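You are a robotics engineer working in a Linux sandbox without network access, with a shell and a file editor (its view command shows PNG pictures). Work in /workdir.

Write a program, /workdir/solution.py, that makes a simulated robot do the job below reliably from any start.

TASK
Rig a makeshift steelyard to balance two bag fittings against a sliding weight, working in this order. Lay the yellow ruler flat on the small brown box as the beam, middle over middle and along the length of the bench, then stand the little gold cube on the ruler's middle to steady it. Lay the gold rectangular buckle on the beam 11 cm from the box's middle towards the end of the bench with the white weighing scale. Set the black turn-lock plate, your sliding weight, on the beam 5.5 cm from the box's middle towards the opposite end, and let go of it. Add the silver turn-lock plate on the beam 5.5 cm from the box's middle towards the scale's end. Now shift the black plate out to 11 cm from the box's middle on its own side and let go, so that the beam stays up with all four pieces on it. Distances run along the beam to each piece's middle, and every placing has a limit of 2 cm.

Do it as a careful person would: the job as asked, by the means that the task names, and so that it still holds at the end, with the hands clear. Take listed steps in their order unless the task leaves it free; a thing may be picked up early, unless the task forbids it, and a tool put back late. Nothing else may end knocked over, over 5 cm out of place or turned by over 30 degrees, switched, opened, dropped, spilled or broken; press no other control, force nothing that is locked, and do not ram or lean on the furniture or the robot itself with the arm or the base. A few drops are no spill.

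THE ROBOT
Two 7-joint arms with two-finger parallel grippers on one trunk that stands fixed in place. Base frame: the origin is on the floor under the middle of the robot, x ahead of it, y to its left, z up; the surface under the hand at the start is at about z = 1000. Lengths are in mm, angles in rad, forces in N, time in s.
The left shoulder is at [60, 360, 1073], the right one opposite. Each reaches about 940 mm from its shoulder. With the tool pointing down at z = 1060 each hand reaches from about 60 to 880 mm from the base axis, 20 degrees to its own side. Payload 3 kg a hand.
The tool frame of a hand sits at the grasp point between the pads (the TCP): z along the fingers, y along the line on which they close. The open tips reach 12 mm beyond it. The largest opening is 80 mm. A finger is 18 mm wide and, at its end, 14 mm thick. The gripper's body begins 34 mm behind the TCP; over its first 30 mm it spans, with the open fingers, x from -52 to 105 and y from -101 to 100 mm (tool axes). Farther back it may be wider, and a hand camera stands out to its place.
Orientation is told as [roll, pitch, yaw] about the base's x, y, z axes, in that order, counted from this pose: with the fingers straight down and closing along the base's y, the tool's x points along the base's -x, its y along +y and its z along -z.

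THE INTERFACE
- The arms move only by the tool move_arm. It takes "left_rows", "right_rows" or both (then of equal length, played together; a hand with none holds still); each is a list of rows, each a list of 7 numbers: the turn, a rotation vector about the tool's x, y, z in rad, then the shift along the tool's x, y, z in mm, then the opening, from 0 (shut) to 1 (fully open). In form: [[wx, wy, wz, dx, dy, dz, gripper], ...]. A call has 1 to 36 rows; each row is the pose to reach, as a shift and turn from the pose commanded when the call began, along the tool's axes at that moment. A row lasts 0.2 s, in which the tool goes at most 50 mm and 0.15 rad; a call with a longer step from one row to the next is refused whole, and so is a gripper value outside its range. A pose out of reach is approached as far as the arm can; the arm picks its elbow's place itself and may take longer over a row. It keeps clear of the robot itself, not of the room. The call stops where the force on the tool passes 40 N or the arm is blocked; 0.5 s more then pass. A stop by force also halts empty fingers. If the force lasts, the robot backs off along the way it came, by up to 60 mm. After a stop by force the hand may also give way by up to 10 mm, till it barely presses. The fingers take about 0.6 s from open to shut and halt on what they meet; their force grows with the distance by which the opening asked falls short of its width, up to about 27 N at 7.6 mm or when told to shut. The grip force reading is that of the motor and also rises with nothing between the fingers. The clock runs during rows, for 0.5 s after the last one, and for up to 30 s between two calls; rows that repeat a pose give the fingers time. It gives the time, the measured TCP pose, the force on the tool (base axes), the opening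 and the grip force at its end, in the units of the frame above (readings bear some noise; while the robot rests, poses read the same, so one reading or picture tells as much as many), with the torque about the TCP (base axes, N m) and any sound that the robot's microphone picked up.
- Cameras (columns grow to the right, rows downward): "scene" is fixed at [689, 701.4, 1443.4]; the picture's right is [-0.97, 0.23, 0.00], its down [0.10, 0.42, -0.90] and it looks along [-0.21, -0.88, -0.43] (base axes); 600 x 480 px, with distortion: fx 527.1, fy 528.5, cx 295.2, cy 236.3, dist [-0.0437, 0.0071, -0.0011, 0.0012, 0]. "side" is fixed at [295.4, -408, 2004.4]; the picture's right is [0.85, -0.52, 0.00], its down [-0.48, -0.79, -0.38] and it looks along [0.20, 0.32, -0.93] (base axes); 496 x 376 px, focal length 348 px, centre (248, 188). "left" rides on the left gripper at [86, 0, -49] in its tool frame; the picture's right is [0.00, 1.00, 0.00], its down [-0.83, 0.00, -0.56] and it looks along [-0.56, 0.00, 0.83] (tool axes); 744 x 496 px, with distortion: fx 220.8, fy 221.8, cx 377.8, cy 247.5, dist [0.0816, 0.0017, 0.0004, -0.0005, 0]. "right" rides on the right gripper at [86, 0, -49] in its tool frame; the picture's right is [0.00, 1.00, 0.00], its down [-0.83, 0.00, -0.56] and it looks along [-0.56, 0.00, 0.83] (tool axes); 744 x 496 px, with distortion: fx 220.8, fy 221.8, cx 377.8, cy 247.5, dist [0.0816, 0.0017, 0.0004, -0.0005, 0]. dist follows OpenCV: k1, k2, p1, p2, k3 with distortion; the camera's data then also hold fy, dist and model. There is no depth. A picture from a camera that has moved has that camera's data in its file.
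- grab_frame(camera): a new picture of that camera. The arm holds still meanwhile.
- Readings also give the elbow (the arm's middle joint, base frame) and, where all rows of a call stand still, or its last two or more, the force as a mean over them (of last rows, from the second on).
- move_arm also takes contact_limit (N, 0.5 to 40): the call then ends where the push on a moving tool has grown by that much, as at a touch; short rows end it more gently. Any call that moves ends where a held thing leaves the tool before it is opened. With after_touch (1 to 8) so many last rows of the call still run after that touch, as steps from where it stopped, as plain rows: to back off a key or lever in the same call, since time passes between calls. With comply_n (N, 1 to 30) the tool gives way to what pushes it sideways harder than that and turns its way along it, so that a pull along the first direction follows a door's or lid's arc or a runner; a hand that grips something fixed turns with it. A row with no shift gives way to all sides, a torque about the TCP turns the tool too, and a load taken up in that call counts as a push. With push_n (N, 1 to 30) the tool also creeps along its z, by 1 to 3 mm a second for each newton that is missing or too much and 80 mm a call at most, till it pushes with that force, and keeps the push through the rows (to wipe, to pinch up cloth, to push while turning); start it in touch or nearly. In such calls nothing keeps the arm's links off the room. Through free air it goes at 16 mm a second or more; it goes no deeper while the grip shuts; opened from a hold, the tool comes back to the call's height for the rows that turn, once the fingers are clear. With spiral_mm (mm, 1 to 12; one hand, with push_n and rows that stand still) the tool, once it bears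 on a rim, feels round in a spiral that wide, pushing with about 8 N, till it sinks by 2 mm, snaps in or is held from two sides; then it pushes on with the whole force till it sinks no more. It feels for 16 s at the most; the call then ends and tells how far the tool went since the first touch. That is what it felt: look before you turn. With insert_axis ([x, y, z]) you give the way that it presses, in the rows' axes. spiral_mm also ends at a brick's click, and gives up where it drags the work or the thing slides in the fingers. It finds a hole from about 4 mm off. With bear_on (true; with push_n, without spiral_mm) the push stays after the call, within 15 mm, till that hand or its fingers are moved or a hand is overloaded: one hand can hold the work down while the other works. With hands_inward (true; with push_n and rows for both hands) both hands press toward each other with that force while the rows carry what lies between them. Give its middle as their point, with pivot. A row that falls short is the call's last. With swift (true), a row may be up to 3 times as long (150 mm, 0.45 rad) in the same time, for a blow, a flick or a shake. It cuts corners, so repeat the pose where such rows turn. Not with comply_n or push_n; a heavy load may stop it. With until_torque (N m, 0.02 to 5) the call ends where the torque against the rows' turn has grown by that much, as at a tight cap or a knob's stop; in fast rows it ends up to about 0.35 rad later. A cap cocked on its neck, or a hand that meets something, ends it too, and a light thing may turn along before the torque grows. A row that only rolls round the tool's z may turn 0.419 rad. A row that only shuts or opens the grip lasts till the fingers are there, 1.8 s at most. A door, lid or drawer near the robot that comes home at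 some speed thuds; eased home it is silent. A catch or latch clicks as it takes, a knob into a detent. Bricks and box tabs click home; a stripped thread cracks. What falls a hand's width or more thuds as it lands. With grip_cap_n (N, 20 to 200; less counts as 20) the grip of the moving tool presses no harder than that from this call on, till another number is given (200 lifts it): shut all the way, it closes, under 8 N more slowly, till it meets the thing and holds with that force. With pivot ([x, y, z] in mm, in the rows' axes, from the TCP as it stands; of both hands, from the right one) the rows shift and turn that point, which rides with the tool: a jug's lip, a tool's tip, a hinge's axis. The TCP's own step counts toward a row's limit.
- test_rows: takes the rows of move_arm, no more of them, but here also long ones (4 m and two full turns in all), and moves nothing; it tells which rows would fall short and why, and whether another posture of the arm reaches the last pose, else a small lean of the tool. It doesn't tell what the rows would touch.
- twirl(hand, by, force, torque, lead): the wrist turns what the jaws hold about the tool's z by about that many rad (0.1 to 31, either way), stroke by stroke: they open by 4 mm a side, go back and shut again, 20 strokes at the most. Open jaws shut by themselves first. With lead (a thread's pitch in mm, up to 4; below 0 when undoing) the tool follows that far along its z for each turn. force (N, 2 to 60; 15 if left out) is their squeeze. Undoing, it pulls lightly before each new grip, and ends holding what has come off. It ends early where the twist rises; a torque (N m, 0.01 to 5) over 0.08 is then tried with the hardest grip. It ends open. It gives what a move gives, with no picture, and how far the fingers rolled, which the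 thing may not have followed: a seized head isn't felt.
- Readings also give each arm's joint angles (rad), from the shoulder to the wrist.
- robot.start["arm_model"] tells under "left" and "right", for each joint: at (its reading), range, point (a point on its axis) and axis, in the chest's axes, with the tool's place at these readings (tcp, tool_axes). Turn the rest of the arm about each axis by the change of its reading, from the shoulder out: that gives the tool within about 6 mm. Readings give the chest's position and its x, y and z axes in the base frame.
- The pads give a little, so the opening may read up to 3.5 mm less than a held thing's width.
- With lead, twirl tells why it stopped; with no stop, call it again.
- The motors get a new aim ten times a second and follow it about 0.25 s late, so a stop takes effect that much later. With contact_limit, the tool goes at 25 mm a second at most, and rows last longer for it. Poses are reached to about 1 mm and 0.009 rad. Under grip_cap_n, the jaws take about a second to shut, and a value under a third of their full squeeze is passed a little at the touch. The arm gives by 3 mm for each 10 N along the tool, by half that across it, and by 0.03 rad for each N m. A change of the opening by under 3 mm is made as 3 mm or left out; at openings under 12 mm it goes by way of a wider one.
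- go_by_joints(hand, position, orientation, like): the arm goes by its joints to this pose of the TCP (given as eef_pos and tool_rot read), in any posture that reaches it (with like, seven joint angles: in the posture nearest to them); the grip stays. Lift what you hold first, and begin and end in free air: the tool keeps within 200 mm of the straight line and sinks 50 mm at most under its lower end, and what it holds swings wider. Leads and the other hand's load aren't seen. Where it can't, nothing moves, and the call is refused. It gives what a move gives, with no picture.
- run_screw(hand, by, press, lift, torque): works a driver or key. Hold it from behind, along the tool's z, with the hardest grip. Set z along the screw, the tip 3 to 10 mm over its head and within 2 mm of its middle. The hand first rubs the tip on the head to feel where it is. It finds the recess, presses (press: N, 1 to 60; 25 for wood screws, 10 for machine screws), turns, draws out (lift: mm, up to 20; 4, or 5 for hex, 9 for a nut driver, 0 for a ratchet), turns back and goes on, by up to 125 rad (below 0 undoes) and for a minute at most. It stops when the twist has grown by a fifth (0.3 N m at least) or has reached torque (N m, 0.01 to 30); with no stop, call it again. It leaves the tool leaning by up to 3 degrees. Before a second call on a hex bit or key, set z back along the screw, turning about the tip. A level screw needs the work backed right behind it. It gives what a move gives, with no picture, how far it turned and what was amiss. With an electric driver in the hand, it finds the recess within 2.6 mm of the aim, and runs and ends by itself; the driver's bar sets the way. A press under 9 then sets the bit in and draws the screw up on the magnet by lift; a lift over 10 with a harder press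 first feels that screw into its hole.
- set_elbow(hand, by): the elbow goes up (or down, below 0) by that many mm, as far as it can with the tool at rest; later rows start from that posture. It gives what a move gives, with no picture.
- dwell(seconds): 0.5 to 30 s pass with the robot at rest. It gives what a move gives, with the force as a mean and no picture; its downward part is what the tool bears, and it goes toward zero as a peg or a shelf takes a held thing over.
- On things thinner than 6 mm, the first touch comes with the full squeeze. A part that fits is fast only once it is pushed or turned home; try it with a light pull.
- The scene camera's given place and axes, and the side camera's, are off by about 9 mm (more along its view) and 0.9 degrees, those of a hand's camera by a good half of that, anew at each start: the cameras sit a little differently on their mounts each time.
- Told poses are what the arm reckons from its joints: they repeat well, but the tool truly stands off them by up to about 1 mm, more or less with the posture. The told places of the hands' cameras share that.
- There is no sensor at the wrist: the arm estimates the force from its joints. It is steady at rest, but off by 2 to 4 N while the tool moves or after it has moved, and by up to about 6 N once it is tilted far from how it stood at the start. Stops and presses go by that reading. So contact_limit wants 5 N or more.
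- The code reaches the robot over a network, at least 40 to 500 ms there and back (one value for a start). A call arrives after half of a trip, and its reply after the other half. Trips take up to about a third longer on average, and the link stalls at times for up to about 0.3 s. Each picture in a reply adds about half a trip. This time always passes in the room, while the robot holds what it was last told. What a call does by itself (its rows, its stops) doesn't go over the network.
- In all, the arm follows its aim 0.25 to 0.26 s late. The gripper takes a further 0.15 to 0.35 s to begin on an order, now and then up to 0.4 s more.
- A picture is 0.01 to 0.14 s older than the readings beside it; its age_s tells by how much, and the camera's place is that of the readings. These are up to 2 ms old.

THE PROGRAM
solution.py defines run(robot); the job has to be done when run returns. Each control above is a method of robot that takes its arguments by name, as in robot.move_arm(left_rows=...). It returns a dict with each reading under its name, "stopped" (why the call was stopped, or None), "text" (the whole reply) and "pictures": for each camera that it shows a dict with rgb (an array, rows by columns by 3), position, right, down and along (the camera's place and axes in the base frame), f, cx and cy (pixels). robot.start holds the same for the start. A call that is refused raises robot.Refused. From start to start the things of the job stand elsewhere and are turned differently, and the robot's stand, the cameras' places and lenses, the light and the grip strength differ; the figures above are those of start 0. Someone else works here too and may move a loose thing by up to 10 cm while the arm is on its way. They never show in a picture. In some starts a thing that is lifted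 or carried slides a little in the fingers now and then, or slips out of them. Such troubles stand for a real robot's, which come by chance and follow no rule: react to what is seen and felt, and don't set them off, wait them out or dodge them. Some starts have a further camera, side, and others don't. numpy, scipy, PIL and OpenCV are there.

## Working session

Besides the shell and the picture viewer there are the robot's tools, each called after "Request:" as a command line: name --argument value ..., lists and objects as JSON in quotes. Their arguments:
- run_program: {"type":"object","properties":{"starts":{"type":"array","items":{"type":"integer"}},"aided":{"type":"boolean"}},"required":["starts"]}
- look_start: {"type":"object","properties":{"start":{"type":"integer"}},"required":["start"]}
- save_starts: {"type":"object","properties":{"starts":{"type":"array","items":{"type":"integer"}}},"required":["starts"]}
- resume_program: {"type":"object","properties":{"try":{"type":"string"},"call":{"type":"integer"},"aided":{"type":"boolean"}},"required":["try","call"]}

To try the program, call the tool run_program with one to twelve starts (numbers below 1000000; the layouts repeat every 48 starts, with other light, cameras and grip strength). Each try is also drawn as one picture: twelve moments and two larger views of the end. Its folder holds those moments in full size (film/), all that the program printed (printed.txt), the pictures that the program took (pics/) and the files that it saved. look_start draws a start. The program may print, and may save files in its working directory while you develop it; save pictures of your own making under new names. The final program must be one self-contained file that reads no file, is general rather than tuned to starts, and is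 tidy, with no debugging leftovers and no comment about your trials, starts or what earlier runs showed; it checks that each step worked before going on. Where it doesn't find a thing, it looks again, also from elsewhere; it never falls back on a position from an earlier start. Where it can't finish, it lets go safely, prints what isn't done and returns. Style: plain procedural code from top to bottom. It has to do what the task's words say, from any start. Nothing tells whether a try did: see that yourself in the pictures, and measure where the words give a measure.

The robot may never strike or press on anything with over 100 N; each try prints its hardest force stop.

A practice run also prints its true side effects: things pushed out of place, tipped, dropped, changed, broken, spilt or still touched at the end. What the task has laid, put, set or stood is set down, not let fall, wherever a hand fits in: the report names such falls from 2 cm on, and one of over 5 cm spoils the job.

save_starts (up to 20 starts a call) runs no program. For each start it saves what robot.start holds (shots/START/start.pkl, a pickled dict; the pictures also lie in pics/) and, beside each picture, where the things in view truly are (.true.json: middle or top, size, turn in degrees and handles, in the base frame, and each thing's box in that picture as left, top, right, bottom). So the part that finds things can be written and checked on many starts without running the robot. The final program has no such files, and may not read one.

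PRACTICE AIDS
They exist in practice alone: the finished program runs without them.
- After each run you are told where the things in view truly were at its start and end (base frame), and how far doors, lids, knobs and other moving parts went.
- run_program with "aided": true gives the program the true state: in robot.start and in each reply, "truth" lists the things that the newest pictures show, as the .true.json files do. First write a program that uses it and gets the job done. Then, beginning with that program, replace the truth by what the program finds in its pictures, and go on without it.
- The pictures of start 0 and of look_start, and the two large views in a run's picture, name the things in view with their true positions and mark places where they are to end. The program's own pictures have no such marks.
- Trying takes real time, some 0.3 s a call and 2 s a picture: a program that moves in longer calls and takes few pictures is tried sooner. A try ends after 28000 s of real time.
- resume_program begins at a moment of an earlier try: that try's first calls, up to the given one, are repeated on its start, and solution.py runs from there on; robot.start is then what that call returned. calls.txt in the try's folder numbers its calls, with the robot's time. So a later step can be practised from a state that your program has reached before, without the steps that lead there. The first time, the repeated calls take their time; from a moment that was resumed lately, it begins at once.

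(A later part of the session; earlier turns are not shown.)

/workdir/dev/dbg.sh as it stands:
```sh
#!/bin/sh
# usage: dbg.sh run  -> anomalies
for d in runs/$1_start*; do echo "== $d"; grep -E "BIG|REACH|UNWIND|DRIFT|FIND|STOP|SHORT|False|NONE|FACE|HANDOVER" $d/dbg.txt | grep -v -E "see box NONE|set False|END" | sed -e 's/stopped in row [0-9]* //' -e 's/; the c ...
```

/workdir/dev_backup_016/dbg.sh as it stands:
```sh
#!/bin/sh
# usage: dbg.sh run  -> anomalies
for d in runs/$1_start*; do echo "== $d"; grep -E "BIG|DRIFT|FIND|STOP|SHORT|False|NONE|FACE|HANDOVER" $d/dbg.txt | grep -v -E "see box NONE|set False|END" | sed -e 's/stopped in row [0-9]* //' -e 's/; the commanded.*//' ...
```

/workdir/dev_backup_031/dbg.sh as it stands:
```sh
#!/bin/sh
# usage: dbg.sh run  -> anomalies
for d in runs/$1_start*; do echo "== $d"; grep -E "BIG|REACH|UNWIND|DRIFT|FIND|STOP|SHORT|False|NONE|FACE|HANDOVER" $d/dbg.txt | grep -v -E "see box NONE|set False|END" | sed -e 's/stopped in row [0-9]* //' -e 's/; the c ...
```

Request:
run_program --starts '[5001,5102,5203,5304,5405,5506,5607,5708,5809,5910,6011,6112]' --aided true

```text
start 5001: the program ran to its end; ended at 575 s after 237 calls; force stops 0; side effects: none; picture: runs/047_start5001/film.png
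truly, at the start (base frame, mm): ruler middle [606.0, -528.0, 1001.0], turned -90.0 degrees; small brown box middle [670.0, -50.0, 1035.0], turned -90.0 degrees; letter die middle [605.0, -182.0, 1011.0], turned 72.0 degrees; buckle middle [716.0, 146.0, 1002.0], turned 136.0 degrees; turn-lock plate middle [590.0, 200.0, 1008.0], turned -90.0 degrees; turn-lock plate middle [510.0, -40.0, 1008.0], turned -90.0 degrees; counting scale tare key middle [553.0, 488.0, 1050.0], slid to -0.0 (shut 0.0, open 2.0); sample key middle [553.0, 516.0, 1050.0], slid to -0.0 (shut 0.0, open 2.0)
truly, at the end (base frame, mm): ruler middle [668.0, -49.0, 1071.0], turned 90.0 degrees; small brown box middle [670.0, -50.0, 1035.0], turned -90.0 degrees; letter die middle [667.0, -48.0, 1084.0], turned 91.0 degrees; buckle middle [667.0, 62.0, 1075.0], turned 89.0 degrees; turn-lock plate middle [670.0, -160.0, 1081.0], turned -90.0 degrees; turn-lock plate middle [669.0, 4.0, 1081.0], turned -90.0 degrees; parcel tape roll middle [620.0, -800.0, 1072.0], turned 91.0 degrees
truly, parts that move: counting scale tare key slides from 0 (shut) to 2 (open) mm: -0 at the start, -0 to -0 on the way, -0 at the end; sample key slides from 0 (shut) to 2 (open) mm: -0 at the start, -0 to -0 on the way, -0 at the end; counting scale pan slides from -2 (shut) to 12 (open) mm: 0.5 at the start, 0.5 to 0.5 on the way, 0.5 at the end
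The buckle was not picked up; looking for it again.
The buckle fell from the fingers; looking for it.
The buckle was not picked up; looking for it again.
The ruler fell from the fingers; looking for it.
The ruler fell from the fingers; looking for it.
The black plate fell from the fingers; looking for it.
Done: the beam is up with all four pieces in their places.

start 5102: the program ran to its end; ended at 341 s after 137 calls; force stops 0; side effects: none; picture: runs/047_start5102/film.png
truly, at the start (base frame, mm): ruler middle [566.0, -286.0, 1001.0], turned -90.0 degrees; small brown box middle [670.0, 100.0, 1035.0], turned -90.0 degrees; letter die middle [522.0, -108.0, 1011.0], turned 131.0 degrees; buckle middle [594.0, 86.0, 1002.0], turned 47.0 degrees; turn-lock plate middle [590.0, 350.0, 1008.0], turned -90.0 degrees; turn-lock plate middle [510.0, 110.0, 1008.0], turned -90.0 degrees; counting scale tare key middle [553.0, 638.0, 1050.0], slid to -0.0 (shut 0.0, open 2.0); sample key middle [553.0, 666.0, 1050.0], slid to -0.0 (shut 0.0, open 2.0)
truly, at the end (base frame, mm): ruler middle [669.0, 96.0, 1071.0], turned -91.0 degrees; small brown box middle [670.0, 100.0, 1035.0], turned -90.0 degrees; letter die middle [669.0, 101.0, 1084.0], turned 180.0 degrees; buckle middle [672.0, 208.0, 1075.0], turned -91.0 degrees; turn-lock plate middle [668.0, -10.0, 1081.0], turned -91.0 degrees; turn-lock plate middle [669.0, 155.0, 1081.0], turned -91.0 degrees; parcel tape roll middle [620.0, -650.0, 1072.0], turned 91.0 degrees; parcel tape roll middle [620.0, -650.0, 1024.0], turned 37.0 degrees; small tape roll middle [550.0, -821.0, 1081.0], turned -90.0 degrees; eyelet box middle [735.0, 750.0, 1170.0], turned -87.0 degrees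; lid middle [770.0, -730.0, 1222.0], turned -90.0 degrees; tape stand middle [550.0, -830.0, 1057.0], turned -90.0 degrees; zip stop box middle [735.0, 750.0, 1126.0], turned -93.0 degrees; parcel tape roll middle [771.0, -621.0, 1072.0], turned -71.0 degrees
truly, parts that move: counting scale tare key slides from 0 (shut) to 2 (open) mm: -0 at the start, -0 to -0 on the way, -0 at the end; sample key slides from 0 (shut) to 2 (open) mm: -0 at the start, -0 to -0 on the way, -0 at the end; counting scale pan slides from -2 (shut) to 12 (open) mm: 0.5 at the start, 0.5 to 0.5 on the way, 0.5 at the end
The buckle was not picked up; looking for it again.
Done: the beam is up with all four pieces in their places.

start 5203: the program ran to its end; ended at 284 s after 114 calls; force stops 0; side effects: none; picture: runs/047_start5203/film.png
truly, at the start (base frame, mm): ruler middle [790.0, -276.0, 1001.0], turned -90.0 degrees; small brown box middle [670.0, 50.0, 1035.0], turned -90.0 degrees; letter die middle [583.0, -84.0, 1011.0], turned -157.0 degrees; buckle middle [508.0, -51.0, 1002.0], turned 135.0 degrees; turn-lock plate middle [590.0, 300.0, 1008.0], turned -90.0 degrees; turn-lock plate middle [510.0, 60.0, 1008.0], turned -90.0 degrees; counting scale tare key middle [553.0, 588.0, 1050.0], slid to -0.0 (shut 0.0, open 2.0); sample key middle [553.0, 616.0, 1050.0], slid to -0.0 (shut 0.0, open 2.0)
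truly, at the end (base frame, mm): ruler middle [668.0, 47.0, 1071.0], turned -91.0 degrees; small brown box middle [670.0, 50.0, 1035.0], turned -90.0 degrees; letter die middle [666.0, 50.0, 1084.0], turned -91.0 degrees; buckle middle [670.0, 160.0, 1075.0], turned 89.0 degrees; turn-lock plate middle [665.0, -63.0, 1081.0], turned -91.0 degrees; turn-lock plate middle [668.0, 105.0, 1081.0], turned -91.0 degrees; parcel tape roll middle [620.0, -700.0, 1072.0], turned 91.0 degrees; parcel tape roll middle [620.0, -700.0, 1024.0], turned 37.0 degrees; eyelet box middle [735.0, 700.0, 1170.0], turned -87.0 degrees; zip stop box middle [735.0, 700.0, 1126.0], turned -93.0 degrees; counting scale pan middle [708.0, 720.0, 1099.0], slid to 0.5 (shut -2.0, open 12.0); counting scale middle [680.0, 720.0, 1040.0], turned -90.0 degrees; small tape roll middle [550.0, -871.0, 1081.0], turned -90.0 degrees
truly, parts that move: counting scale tare key slides from 0 (shut) to 2 (open) mm: -0 at the start, -0 to -0 on the way, -0 at the end; sample key slides from 0 (shut) to 2 (open) mm: -0 at the start, -0 to -0 on the way, -0 at the end; counting scale pan slides from -2 (shut) to 12 (open) mm: 0.5 at the start, 0.5 to 0.5 on the way, 0.5 at the end
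Done: the beam is up with all four pieces in their places.

start 5304: the program ran to its end; ended at 320 s after 128 calls; force stops 0; side effects: none; picture: runs/047_start5304/film.png
truly, at the start (base frame, mm): ruler middle [678.0, -176.0, 1001.0], turned -90.0 degrees; small brown box middle [570.0, 0.0, 1035.0], turned -90.0 degrees; letter die middle [433.0, -178.0, 1011.0], turned -19.0 degrees; buckle middle [669.0, 199.0, 1002.0], turned -127.0 degrees; turn-lock plate middle [490.0, 250.0, 1008.0], turned -90.0 degrees; turn-lock plate middle [410.0, 10.0, 1008.0], turned -90.0 degrees; eyelet box middle [635.0, 650.0, 1170.0], turned -87.0 degrees; zip stop box middle [635.0, 650.0, 1126.0], turned -93.0 degrees; order sheet middle [870.0, -270.0, 1000.0], its own corners [[792.0, -435.0, 1000.0], [999.0, -398.0, 1000.0], [948.0, -106.0, 1000.0], [741.0, -142.0, 1000.0]], 100% lying open; counting scale pan middle [608.0, 670.0, 1099.0], slid to 0.5 (shut -2.0, open 12.0); counting scale middle [580.0, 670.0, 1040.0], turned -90.0 degrees
truly, at the end (base frame, mm): ruler middle [571.0, 0.0, 1071.0], turned -91.0 degrees; small brown box middle [570.0, 0.0, 1035.0], turned -90.0 degrees; letter die middle [570.0, -1.0, 1084.0], turned -1.0 degrees; buckle middle [573.0, 112.0, 1075.0], turned -91.0 degrees; turn-lock plate middle [570.0, -110.0, 1081.0], turned -91.0 degrees; turn-lock plate middle [574.0, 55.0, 1081.0], turned -91.0 degrees; parcel tape roll middle [520.0, -750.0, 1072.0], turned 91.0 degrees; counting scale middle [580.0, 670.0, 1040.0], turned -90.0 degrees; parcel tape roll middle [520.0, -750.0, 1024.0], turned 37.0 degrees; parcel tape roll middle [671.0, -721.0, 1072.0], turned -71.0 degrees; lid middle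 [670.0, -830.0, 1222.0], turned -90.0 degrees; parcel tape roll middle [670.0, -721.0, 1024.0], turned -82.0 degrees
truly, parts that move: counting scale pan slides from -2 (shut) to 12 (open) mm: 0.5 at the start, 0.5 to 0.5 on the way, 0.5 at the end; counting scale tare key slides from 0 (shut) to 2 (open) mm: -0 at the start, -0 to -0 on the way, -0 at the end; sample key slides from 0 (shut) to 2 (open) mm: -0 at the start, -0 to -0 on the way, -0 at the end
The silver plate fell from the fingers; looking for it.
Done: the beam is up with all four pieces in their places.

start 5405: the program ran to its end; ended at 273 s after 116 calls; force stops 0; side effects: none; picture: runs/047_start5405/film.png
truly, at the start (base frame, mm): ruler middle [389.0, -231.0, 1001.0], turned -90.0 degrees; small brown box middle [570.0, 0.0, 1035.0], turned -90.0 degrees; letter die middle [702.0, -52.0, 1011.0], turned 147.0 degrees; buckle middle [611.0, 256.0, 1002.0], turned -34.0 degrees; turn-lock plate middle [490.0, 250.0, 1008.0], turned -90.0 degrees; turn-lock plate middle [410.0, 10.0, 1008.0], turned -90.0 degrees; order sheet middle [870.0, -270.0, 1000.0], its own corners [[792.0, -434.0, 1000.0], [999.0, -398.0, 1000.0], [948.0, -106.0, 1000.0], [741.0, -142.0, 1000.0]], 100% lying open; counting scale tare key middle [453.0, 538.0, 1050.0], slid to -0.0 (shut 0.0, open 2.0); sample key middle [453.0, 566.0, 1050.0], slid to -0.0 (shut 0.0, open 2.0); eyelet box middle [635.0, 650.0, 1170.0], turned -87.0 degrees; zip stop box middle [635.0, 650.0, 1126.0], turned -93.0 degrees
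truly, at the end (base frame, mm): ruler middle [570.0, 1.0, 1071.0], turned -90.0 degrees; small brown box middle [570.0, 0.0, 1035.0], turned -90.0 degrees; letter die middle [571.0, 0.0, 1084.0], turned 0.0 degrees; buckle middle [569.0, 109.0, 1075.0], turned 90.0 degrees; turn-lock plate middle [571.0, -110.0, 1081.0], turned -89.0 degrees; turn-lock plate middle [569.0, 55.0, 1081.0], turned -89.0 degrees; counting scale tare key middle [453.0, 538.0, 1050.0], slid to -0.0 (shut 0.0, open 2.0); counting scale pan middle [608.0, 670.0, 1099.0], slid to 0.5 (shut -2.0, open 12.0); parcel tape roll middle [520.0, -750.0, 1072.0], turned 91.0 degrees; counting scale middle [580.0, 670.0, 1040.0], turned -90.0 degrees; parcel tape roll middle [520.0, -750.0, 1024.0], turned 37.0 degrees; parcel tape roll middle [671.0, -721.0, 1072.0], turned -71.0 degrees; lid middle [670.0, -830.0, 1222.0], turned -90.0 degrees; parcel tape roll middle [670.0, -720.0, 1024.0], turned -82.0 degrees
truly, parts that move: counting scale tare key slides from 0 (shut) to 2 (open) mm: -0 at the start, -0 to -0 on the way, -0 at the end; sample key slides from 0 (shut) to 2 (open) mm: -0 at the start, -0 to -0 on the way, -0 at the end; counting scale pan slides from -2 (shut) to 12 (open) mm: 0.5 at the start, 0.5 to 0.5 on the way, 0.5 at the end
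Done: the beam is up with all four pieces in their places.

start 5506: the program ran to its end; ended at 322 s after 127 calls; force stops 0; side effects: none; picture: runs/047_start5506/film.png
truly, at the start (base frame, mm): ruler middle [587.0, -362.0, 1001.0], turned -90.0 degrees; small brown box middle [720.0, -50.0, 1035.0], turned -90.0 degrees; letter die middle [683.0, -220.0, 1011.0], turned -54.0 degrees; buckle middle [763.0, 222.0, 1002.0], turned -43.0 degrees; turn-lock plate middle [640.0, 200.0, 1008.0], turned -90.0 degrees; turn-lock plate middle [560.0, -40.0, 1008.0], turned -90.0 degrees; counting scale tare key middle [603.0, 488.0, 1050.0], slid to -0.0 (shut 0.0, open 2.0); sample key middle [603.0, 516.0, 1050.0], slid to -0.0 (shut 0.0, open 2.0)
truly, at the end (base frame, mm): ruler middle [720.0, -47.0, 1071.0], turned 90.0 degrees; small brown box middle [720.0, -50.0, 1035.0], turned -90.0 degrees; letter die middle [720.0, -49.0, 1084.0], turned 0.0 degrees; buckle middle [719.0, 61.0, 1075.0], turned -91.0 degrees; turn-lock plate middle [721.0, -161.0, 1081.0], turned -89.0 degrees; turn-lock plate middle [721.0, 7.0, 1081.0], turned -90.0 degrees; counting scale middle [730.0, 620.0, 1040.0], turned -90.0 degrees
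truly, parts that move: counting scale tare key slides from 0 (shut) to 2 (open) mm: -0 at the start, -0 to -0 on the way, -0 at the end; sample key slides from 0 (shut) to 2 (open) mm: -0 at the start, -0 to -0 on the way, -0 at the end; counting scale pan slides from -2 (shut) to 12 (open) mm: 0.5 at the start, 0.5 to 0.5 on the way, 0.5 at the end
Done: the beam is up with all four pieces in their places.

start 5607: the program ran to its end; ended at 298 s after 124 calls; force stops 0; side effects: none; picture: runs/047_start5607/film.png
truly, at the start (base frame, mm): ruler middle [484.0, -504.0, 1001.0], turned -90.0 degrees; small brown box middle [670.0, -50.0, 1035.0], turned -90.0 degrees; letter die middle [720.0, -364.0, 1011.0], turned 58.0 degrees; buckle middle [567.0, 127.0, 1002.0], turned -120.0 degrees; turn-lock plate middle [590.0, 200.0, 1008.0], turned -90.0 degrees; turn-lock plate middle [510.0, -40.0, 1008.0], turned -90.0 degrees
truly, at the end (base frame, mm): ruler middle [669.0, -52.0, 1071.0], turned 90.0 degrees; small brown box middle [670.0, -50.0, 1035.0], turned -90.0 degrees; letter die middle [671.0, -50.0, 1084.0], turned 90.0 degrees; buckle middle [671.0, 60.0, 1075.0], turned -90.0 degrees; turn-lock plate middle [672.0, -162.0, 1081.0], turned -90.0 degrees; turn-lock plate middle [672.0, 3.0, 1081.0], turned -90.0 degrees; counting scale pan middle [708.0, 620.0, 1099.0], slid to 0.5 (shut -2.0, open 12.0); counting scale middle [680.0, 620.0, 1040.0], turned -90.0 degrees; parcel tape roll middle [620.0, -800.0, 1072.0], turned 91.0 degrees
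truly, parts that move: counting scale pan slides from -2 (shut) to 12 (open) mm: 0.5 at the start, 0.5 to 0.5 on the way, 0.5 at the end; counting scale tare key slides from 0 (shut) to 2 (open) mm: -0 at the start, -0 to -0 on the way, -0 at the end; sample key slides from 0 (shut) to 2 (open) mm: -0 at the start, -0 to -0 on the way, -0 at the end
Done: the beam is up with all four pieces in their places.

start 5708: the program ran to its end; ended at 368 s after 145 calls; force stops 0; side effects: none; picture: runs/047_start5708/film.png
truly, at the start (base frame, mm): ruler middle [756.0, -226.0, 1001.0], turned -90.0 degrees; small brown box middle [670.0, 0.0, 1035.0], turned -90.0 degrees; letter die middle [716.0, -139.0, 1011.0], turned -52.0 degrees; buckle middle [743.0, 169.0, 1002.0], turned -97.0 degrees; turn-lock plate middle [590.0, 250.0, 1008.0], turned -90.0 degrees; turn-lock plate middle [510.0, 10.0, 1008.0], turned -90.0 degrees; counting scale tare key middle [553.0, 538.0, 1050.0], slid to -0.0 (shut 0.0, open 2.0); sample key middle [553.0, 566.0, 1050.0], slid to -0.0 (shut 0.0, open 2.0)
truly, at the end (base frame, mm): ruler middle [668.0, -1.0, 1071.0], turned -90.0 degrees; small brown box middle [670.0, 0.0, 1035.0], turned -90.0 degrees; letter die middle [668.0, 0.0, 1084.0], turned -180.0 degrees; buckle middle [669.0, 110.0, 1075.0], turned -90.0 degrees; turn-lock plate middle [672.0, -111.0, 1081.0], turned -89.0 degrees; turn-lock plate middle [670.0, 57.0, 1081.0], turned -89.0 degrees; eyelet box middle [735.0, 650.0, 1170.0], turned -87.0 degrees; parcel tape roll middle [620.0, -750.0, 1072.0], turned 91.0 degrees; parcel tape roll middle [620.0, -750.0, 1024.0], turned 37.0 degrees
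truly, parts that move: counting scale tare key slides from 0 (shut) to 2 (open) mm: -0 at the start, -0 to -0 on the way, -0 at the end; sample key slides from 0 (shut) to 2 (open) mm: -0 at the start, -0 to -0 on the way, -0 at the end; counting scale pan slides from -2 (shut) to 12 (open) mm: 0.5 at the start, 0.5 to 0.5 on the way, 0.5 at the end
Done: the beam is up with all four pieces in their places.

start 5809: the program ran to its end; ended at 366 s after 148 calls; force stops 0; side effects: none; picture: runs/047_start5809/film.png
truly, at the start (base frame, mm): ruler middle [572.0, -208.0, 1001.0], turned -90.0 degrees; small brown box middle [720.0, 0.0, 1035.0], turned -90.0 degrees; letter die middle [735.0, -414.0, 1011.0], turned -40.0 degrees; buckle middle [559.0, 202.0, 1002.0], turned -134.0 degrees; turn-lock plate middle [640.0, 250.0, 1008.0], turned -90.0 degrees; turn-lock plate middle [560.0, 10.0, 1008.0], turned -90.0 degrees; counting scale tare key middle [603.0, 538.0, 1050.0], slid to -0.0 (shut 0.0, open 2.0); sample key middle [603.0, 566.0, 1050.0], slid to -0.0 (shut 0.0, open 2.0)
truly, at the end (base frame, mm): ruler middle [720.0, 0.0, 1071.0], turned -90.0 degrees; small brown box middle [720.0, 0.0, 1035.0], turned -90.0 degrees; letter die middle [722.0, -1.0, 1084.0], turned 1.0 degrees; buckle middle [719.0, 112.0, 1075.0], turned 90.0 degrees; turn-lock plate middle [723.0, -111.0, 1081.0], turned -89.0 degrees; turn-lock plate middle [719.0, 57.0, 1081.0], turned -90.0 degrees; parcel tape roll middle [670.0, -750.0, 1072.0], turned 91.0 degrees; eyelet box middle [785.0, 650.0, 1170.0], turned -87.0 degrees; counting scale pan middle [758.0, 670.0, 1099.0], slid to 0.5 (shut -2.0, open 12.0); zip stop box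 middle [785.0, 650.0, 1126.0], turned -93.0 degrees; parcel tape roll middle [670.0, -750.0, 1024.0], turned 37.0 degrees
truly, parts that move: counting scale tare key slides from 0 (shut) to 2 (open) mm: -0 at the start, -0 to -0 on the way, -0 at the end; sample key slides from 0 (shut) to 2 (open) mm: -0 at the start, -0 to -0 on the way, -0 at the end; counting scale pan slides from -2 (shut) to 12 (open) mm: 0.5 at the start, 0.5 to 0.5 on the way, 0.5 at the end
The cube fell from the fingers; looking for it.
The black plate was not picked up; looking for it again.
Done: the beam is up with all four pieces in their places.

start 5910: the program ran to its end; ended at 317 s after 143 calls; force stops 0; side effects: none; picture: runs/047_start5910/film.png
truly, at the start (base frame, mm): ruler middle [508.0, -364.0, 1001.0], turned -90.0 degrees; small brown box middle [670.0, 0.0, 1035.0], turned -90.0 degrees; letter die middle [728.0, -313.0, 1011.0], turned -41.0 degrees; buckle middle [513.0, 162.0, 1002.0], turned 63.0 degrees; turn-lock plate middle [590.0, 250.0, 1008.0], turned -90.0 degrees; turn-lock plate middle [510.0, 10.0, 1008.0], turned -90.0 degrees; counting scale tare key middle [553.0, 538.0, 1050.0], slid to -0.0 (shut 0.0, open 2.0); sample key middle [553.0, 566.0, 1050.0], slid to -0.0 (shut 0.0, open 2.0)
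truly, at the end (base frame, mm): ruler middle [671.0, -1.0, 1071.0], turned 90.0 degrees; small brown box middle [670.0, 0.0, 1035.0], turned -90.0 degrees; letter die middle [673.0, 0.0, 1084.0], turned 0.0 degrees; buckle middle [673.0, 110.0, 1075.0], turned 89.0 degrees; turn-lock plate middle [674.0, -114.0, 1081.0], turned -90.0 degrees; turn-lock plate middle [673.0, 55.0, 1081.0], turned -90.0 degrees; parcel tape roll middle [620.0, -750.0, 1072.0], turned 91.0 degrees; counting scale middle [680.0, 670.0, 1040.0], turned -90.0 degrees; parcel tape roll middle [620.0, -750.0, 1024.0], turned 37.0 degrees
truly, parts that move: counting scale tare key slides from 0 (shut) to 2 (open) mm: -0 at the start, -0 to -0 on the way, -0 at the end; sample key slides from 0 (shut) to 2 (open) mm: -0 at the start, -0 to -0 on the way, -0 at the end; counting scale pan slides from -2 (shut) to 12 (open) mm: 0.5 at the start, 0.5 to 0.5 on the way, 0.5 at the end
The buckle was not picked up; looking for it again.
The black plate fell from the fingers; looking for it.
Done: the beam is up with all four pieces in their places.

start 6011: the program ran to its end; ended at 300 s after 132 calls; force stops 0; side effects: none; picture: runs/047_start6011/film.png
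truly, at the start (base frame, mm): ruler middle [618.0, -243.0, 1001.0], turned -90.0 degrees; small brown box middle [570.0, 100.0, 1035.0], turned -90.0 degrees; letter die middle [688.0, -307.0, 1011.0], turned 176.0 degrees; buckle middle [547.0, 354.0, 1002.0], turned -153.0 degrees; turn-lock plate middle [490.0, 350.0, 1008.0], turned -90.0 degrees; turn-lock plate middle [410.0, 110.0, 1008.0], turned -90.0 degrees; counting scale tare key middle [453.0, 638.0, 1050.0], slid to -0.0 (shut 0.0, open 2.0); sample key middle [453.0, 666.0, 1050.0], slid to -0.0 (shut 0.0, open 2.0); eyelet box middle [635.0, 750.0, 1170.0], turned -87.0 degrees; zip stop box middle [635.0, 750.0, 1126.0], turned -93.0 degrees; counting scale pan middle [608.0, 770.0, 1099.0], slid to 0.5 (shut -2.0, open 12.0); counting scale middle [580.0, 770.0, 1040.0], turned -90.0 degrees; order sheet middle [870.0, -170.0, 1000.0], its own corners [[792.0, -335.0, 1000.0], [999.0, -298.0, 1000.0], [948.0, -6.0, 1000.0], [741.0, -42.0, 1000.0]], 100% lying open
truly, at the end (base frame, mm): ruler middle [569.0, 99.0, 1071.0], turned -91.0 degrees; small brown box middle [570.0, 100.0, 1035.0], turned -90.0 degrees; letter die middle [569.0, 101.0, 1084.0], turned 179.0 degrees; buckle middle [568.0, 211.0, 1075.0], turned -89.0 degrees; turn-lock plate middle [570.0, -10.0, 1081.0], turned -90.0 degrees; turn-lock plate middle [568.0, 156.0, 1081.0], turned -89.0 degrees; parcel tape roll middle [520.0, -650.0, 1072.0], turned 91.0 degrees; parcel tape roll middle [520.0, -650.0, 1024.0], turned 37.0 degrees; lid middle [670.0, -730.0, 1222.0], turned -90.0 degrees; eyelet box middle [635.0, 750.0, 1170.0], turned -87.0 degrees; parcel tape roll middle [671.0, -621.0, 1072.0], turned -71.0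 degrees; zip stop box middle [635.0, 750.0, 1126.0], turned -93.0 degrees; small tape roll middle [450.0, -821.0, 1081.0], turned -90.0 degrees; counting scale pan middle [608.0, 770.0, 1099.0], slid to 0.5 (shut -2.0, open 12.0); steel flask middle [670.0, -730.0, 1116.0], turned -90.0 degrees; parcel tape roll middle [670.0, -621.0, 1024.0], turned -82.0 degrees
truly, parts that move: counting scale tare key slides from 0 (shut) to 2 (open) mm: -0 at the start, -0 to -0 on the way, -0 at the end; sample key slides from 0 (shut) to 2 (open) mm: -0 at the start, -0 to -0 on the way, -0 at the end; counting scale pan slides from -2 (shut) to 12 (open) mm: 0.5 at the start, 0.5 to 0.5 on the way, 0.5 at the end
Done: the beam is up with all four pieces in their places.

start 6112: the program ran to its end; ended at 283 s after 117 calls; force stops 0; side effects: none; picture: runs/047_start6112/film.png
truly, at the start (base frame, mm): ruler middle [541.0, -224.0, 1001.0], turned -90.0 degrees; small brown box middle [670.0, 0.0, 1035.0], turned -90.0 degrees; letter die middle [640.0, -315.0, 1011.0], turned -117.0 degrees; buckle middle [515.0, 321.0, 1002.0], turned -39.0 degrees; turn-lock plate middle [590.0, 250.0, 1008.0], turned -90.0 degrees; turn-lock plate middle [510.0, 10.0, 1008.0], turned -90.0 degrees; counting scale tare key middle [553.0, 538.0, 1050.0], slid to -0.0 (shut 0.0, open 2.0); sample key middle [553.0, 566.0, 1050.0], slid to -0.0 (shut 0.0, open 2.0)
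truly, at the end (base frame, mm): ruler middle [672.0, -1.0, 1071.0], turned -91.0 degrees; small brown box middle [670.0, 0.0, 1035.0], turned -90.0 degrees; letter die middle [673.0, -1.0, 1084.0], turned -90.0 degrees; buckle middle [672.0, 113.0, 1075.0], turned -90.0 degrees; turn-lock plate middle [674.0, -111.0, 1081.0], turned -90.0 degrees; turn-lock plate middle [672.0, 57.0, 1081.0], turned -90.0 degrees; parcel tape roll middle [620.0, -750.0, 1072.0], turned 91.0 degrees; parcel tape roll middle [620.0, -750.0, 1024.0], turned 37.0 degrees
truly, parts that move: counting scale tare key slides from 0 (shut) to 2 (open) mm: -0 at the start, -0 to -0 on the way, -0 at the end; sample key slides from 0 (shut) to 2 (open) mm: -0 at the start, -0 to -0 on the way, -0 at the end; counting scale pan slides from -2 (shut) to 12 (open) mm: 0.5 at the start, 0.5 to 0.5 on the way, 0.5 at the end
Done: the beam is up with all four pieces in their places.
```

```bash
cd /workdir; ls; ls dev | head -80; cat build.sh; dev/dbg.sh 047 | grep -v -E "plate NONE|DRIFT True|ruler NONE|UNWIND" | cut -c1-200 | head -120
```

```text
build.sh
dev
dev_backup_016
dev_backup_019
dev_backup_027
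dev_backup_031
dev_backup_042
pics
runs
shots
solution.py
start0
tools.py
v
aided_job.py
bench.py
bottom.pkl
clean.py
col.py
colours.pkl
colours.py
core.py
cover.py
cover2.py
data.py
dbg.sh
diag.py
ed.py
faces.pkl
final_027.py
final_030.py
final_031.py
landed.py
mounts.pkl
mounts.py
moves.py
old_p1_head.py
old_p3_plan.py
old_p4_move.py
p1_head.py
p2_old.txt
p2_vision.py
p3_plan.py
p4_move.py
p5_job.py
p8_flip.py
p8_near.py
p8_shut.py
p8_test.py
p9_debug.py
pads.py
pads2.py
plantest.py
plantest2.py
shapes.py
solution_debug_013.py
stub.py
t1.py
t10.py
t11.py
t12.py
t13.py
t14.py
t15.py
t16.py
t17.py
t18.py
t19.py
t1_0.pkl
t1_1.pkl
t1f.py
t1r.py
t2.py
t20.py
t22.py
t3.py
t30.py
t31.py
t32.py
t33.py
t34.py
t35.py
t4.py
t5.py
t6.py
t7.py
t8.py
t9.py
v2.py
vt.py
#!/bin/sh
cd /workdir; cat dev/p1_head.py dev/p2_vision.py dev/p3_plan.py dev/p4_move.py dev/p5_job.py > dev/clean.py
if [ "$1" = clean ]; then cp dev/clean.py solution.py; else cat dev/clean.py $1 dev/p9_debug.py > solution.py; fi
python -c "import solution" && wc -l solution.py
== runs/047_start5001
 87.2 check False gone buckle (718 144 1000 y137) err 46 86 0 a5 BIG
 90.7 pick False w 54.1 buckle (718 144 1000 y137) err 46 86 0 a5 BIG
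 90.7 FIND buckle [ 718. 144. 1000.] true [ 672 58 1000 0]
118.2 SLIP
 122.3 FIND buckle [ 675. 62. 1036.] true [ 673 60 1000 0]
 144.0 pick False w 62.1 buckle (671 58 1000 y136) err -2 -2 0 a2
 144.0 FIND buckle [ 671. 58. 1000.] true [ 673 60 1000 0]
 242.6 #26 see ruler (606 -594 1000 y90) err 0 -66 0 a0 BIG fit 0.41 0.5s
246.9 SLIP
 253.9 FIND ruler [ 592. -328. 1043.] true [ 594 -352 1000 0]
293.3 SLIP
 299.8 FIND ruler [ 581. -200. 1093.] true [ 584 -221 1000 0]
457.4 SLIP
 462.6 FIND black plate [ 584. 105. 1100.] true [ 585 146 1000 0]
== runs/047_start5102
  survey:  black plate (586 339 1000 y89) err -4 -11 0 a0 BIG
 70.9 pick False w 54.0 buckle (595 87 1000 y48) err 1 1 0 a2
 70.9 FIND buckle [ 595. 87. 1000.] true [ 594 86 1000 0]
== runs/047_start5203
  survey:  black plate (589 292 1000 y89) err -1 -8 0 a0 BIG
== runs/047_start5304
222.9 SLIP
 227.6 FIND silver plate [ 460. 45. 1092.] true [ 434 26 1000 0]
== runs/047_start5405
 77.8 #9 see ruler (389 -219 1000 y89) err 0 12 0 a0 BIG fit 0.61 3.1s
== runs/047_start5506
 106.2 #12 see ruler (588 -459 1000 y90) err 1 -97 0 a1 BIG fit 0.47 0.5s
== runs/047_start5607
 73.1 #8 see ruler (485 -511 1000 y90) err 1 -7 0 a0 BIG fit 0.70 2.3s
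== runs/047_start5708
 166.8 #15 see ruler (755 -161 1000 y90) err -1 65 0 a0 BIG fit 0.45 2.3s
== runs/047_start5809
116.1 SLIP
 120.3 FIND cube [ 734. -413. 1042.] true [ 736 -414 1000 0]
 140.2 FACE tipped False cube (734 -414 1000 y51) err -2 0 0 a-1
 222.8 check False gone black plate (640 249 1000 y89) err 86 -22 0 a6 BIG
 226.1 pick False w 23.8 black plate (640 249 1000 y89) err 86 -22 0 a6 BIG
 226.1 FIND black plate [ 640. 249. 1000.] true [ 554 271 1000 0]
== runs/047_start5910
 152.0 check False gone buckle (513 162 1000 y63) err 48 76 0 a2 BIG
 155.0 pick False w 62.0 buckle (513 162 1000 y63) err 48 76 0 a2 BIG
 155.0 FIND buckle [ 513. 162. 1000.] true [ 465 86 1000 0]
268.1 SLIP
 271.8 FIND black plate [ 673. -110. 1105.] true [ 673 -100 1073 0]
== runs/047_start6011
 112.1 #11 see ruler (618 -250 1000 y90) err 0 -7 0 a1 BIG fit 0.64 0.7s
== runs/047_start6112
```

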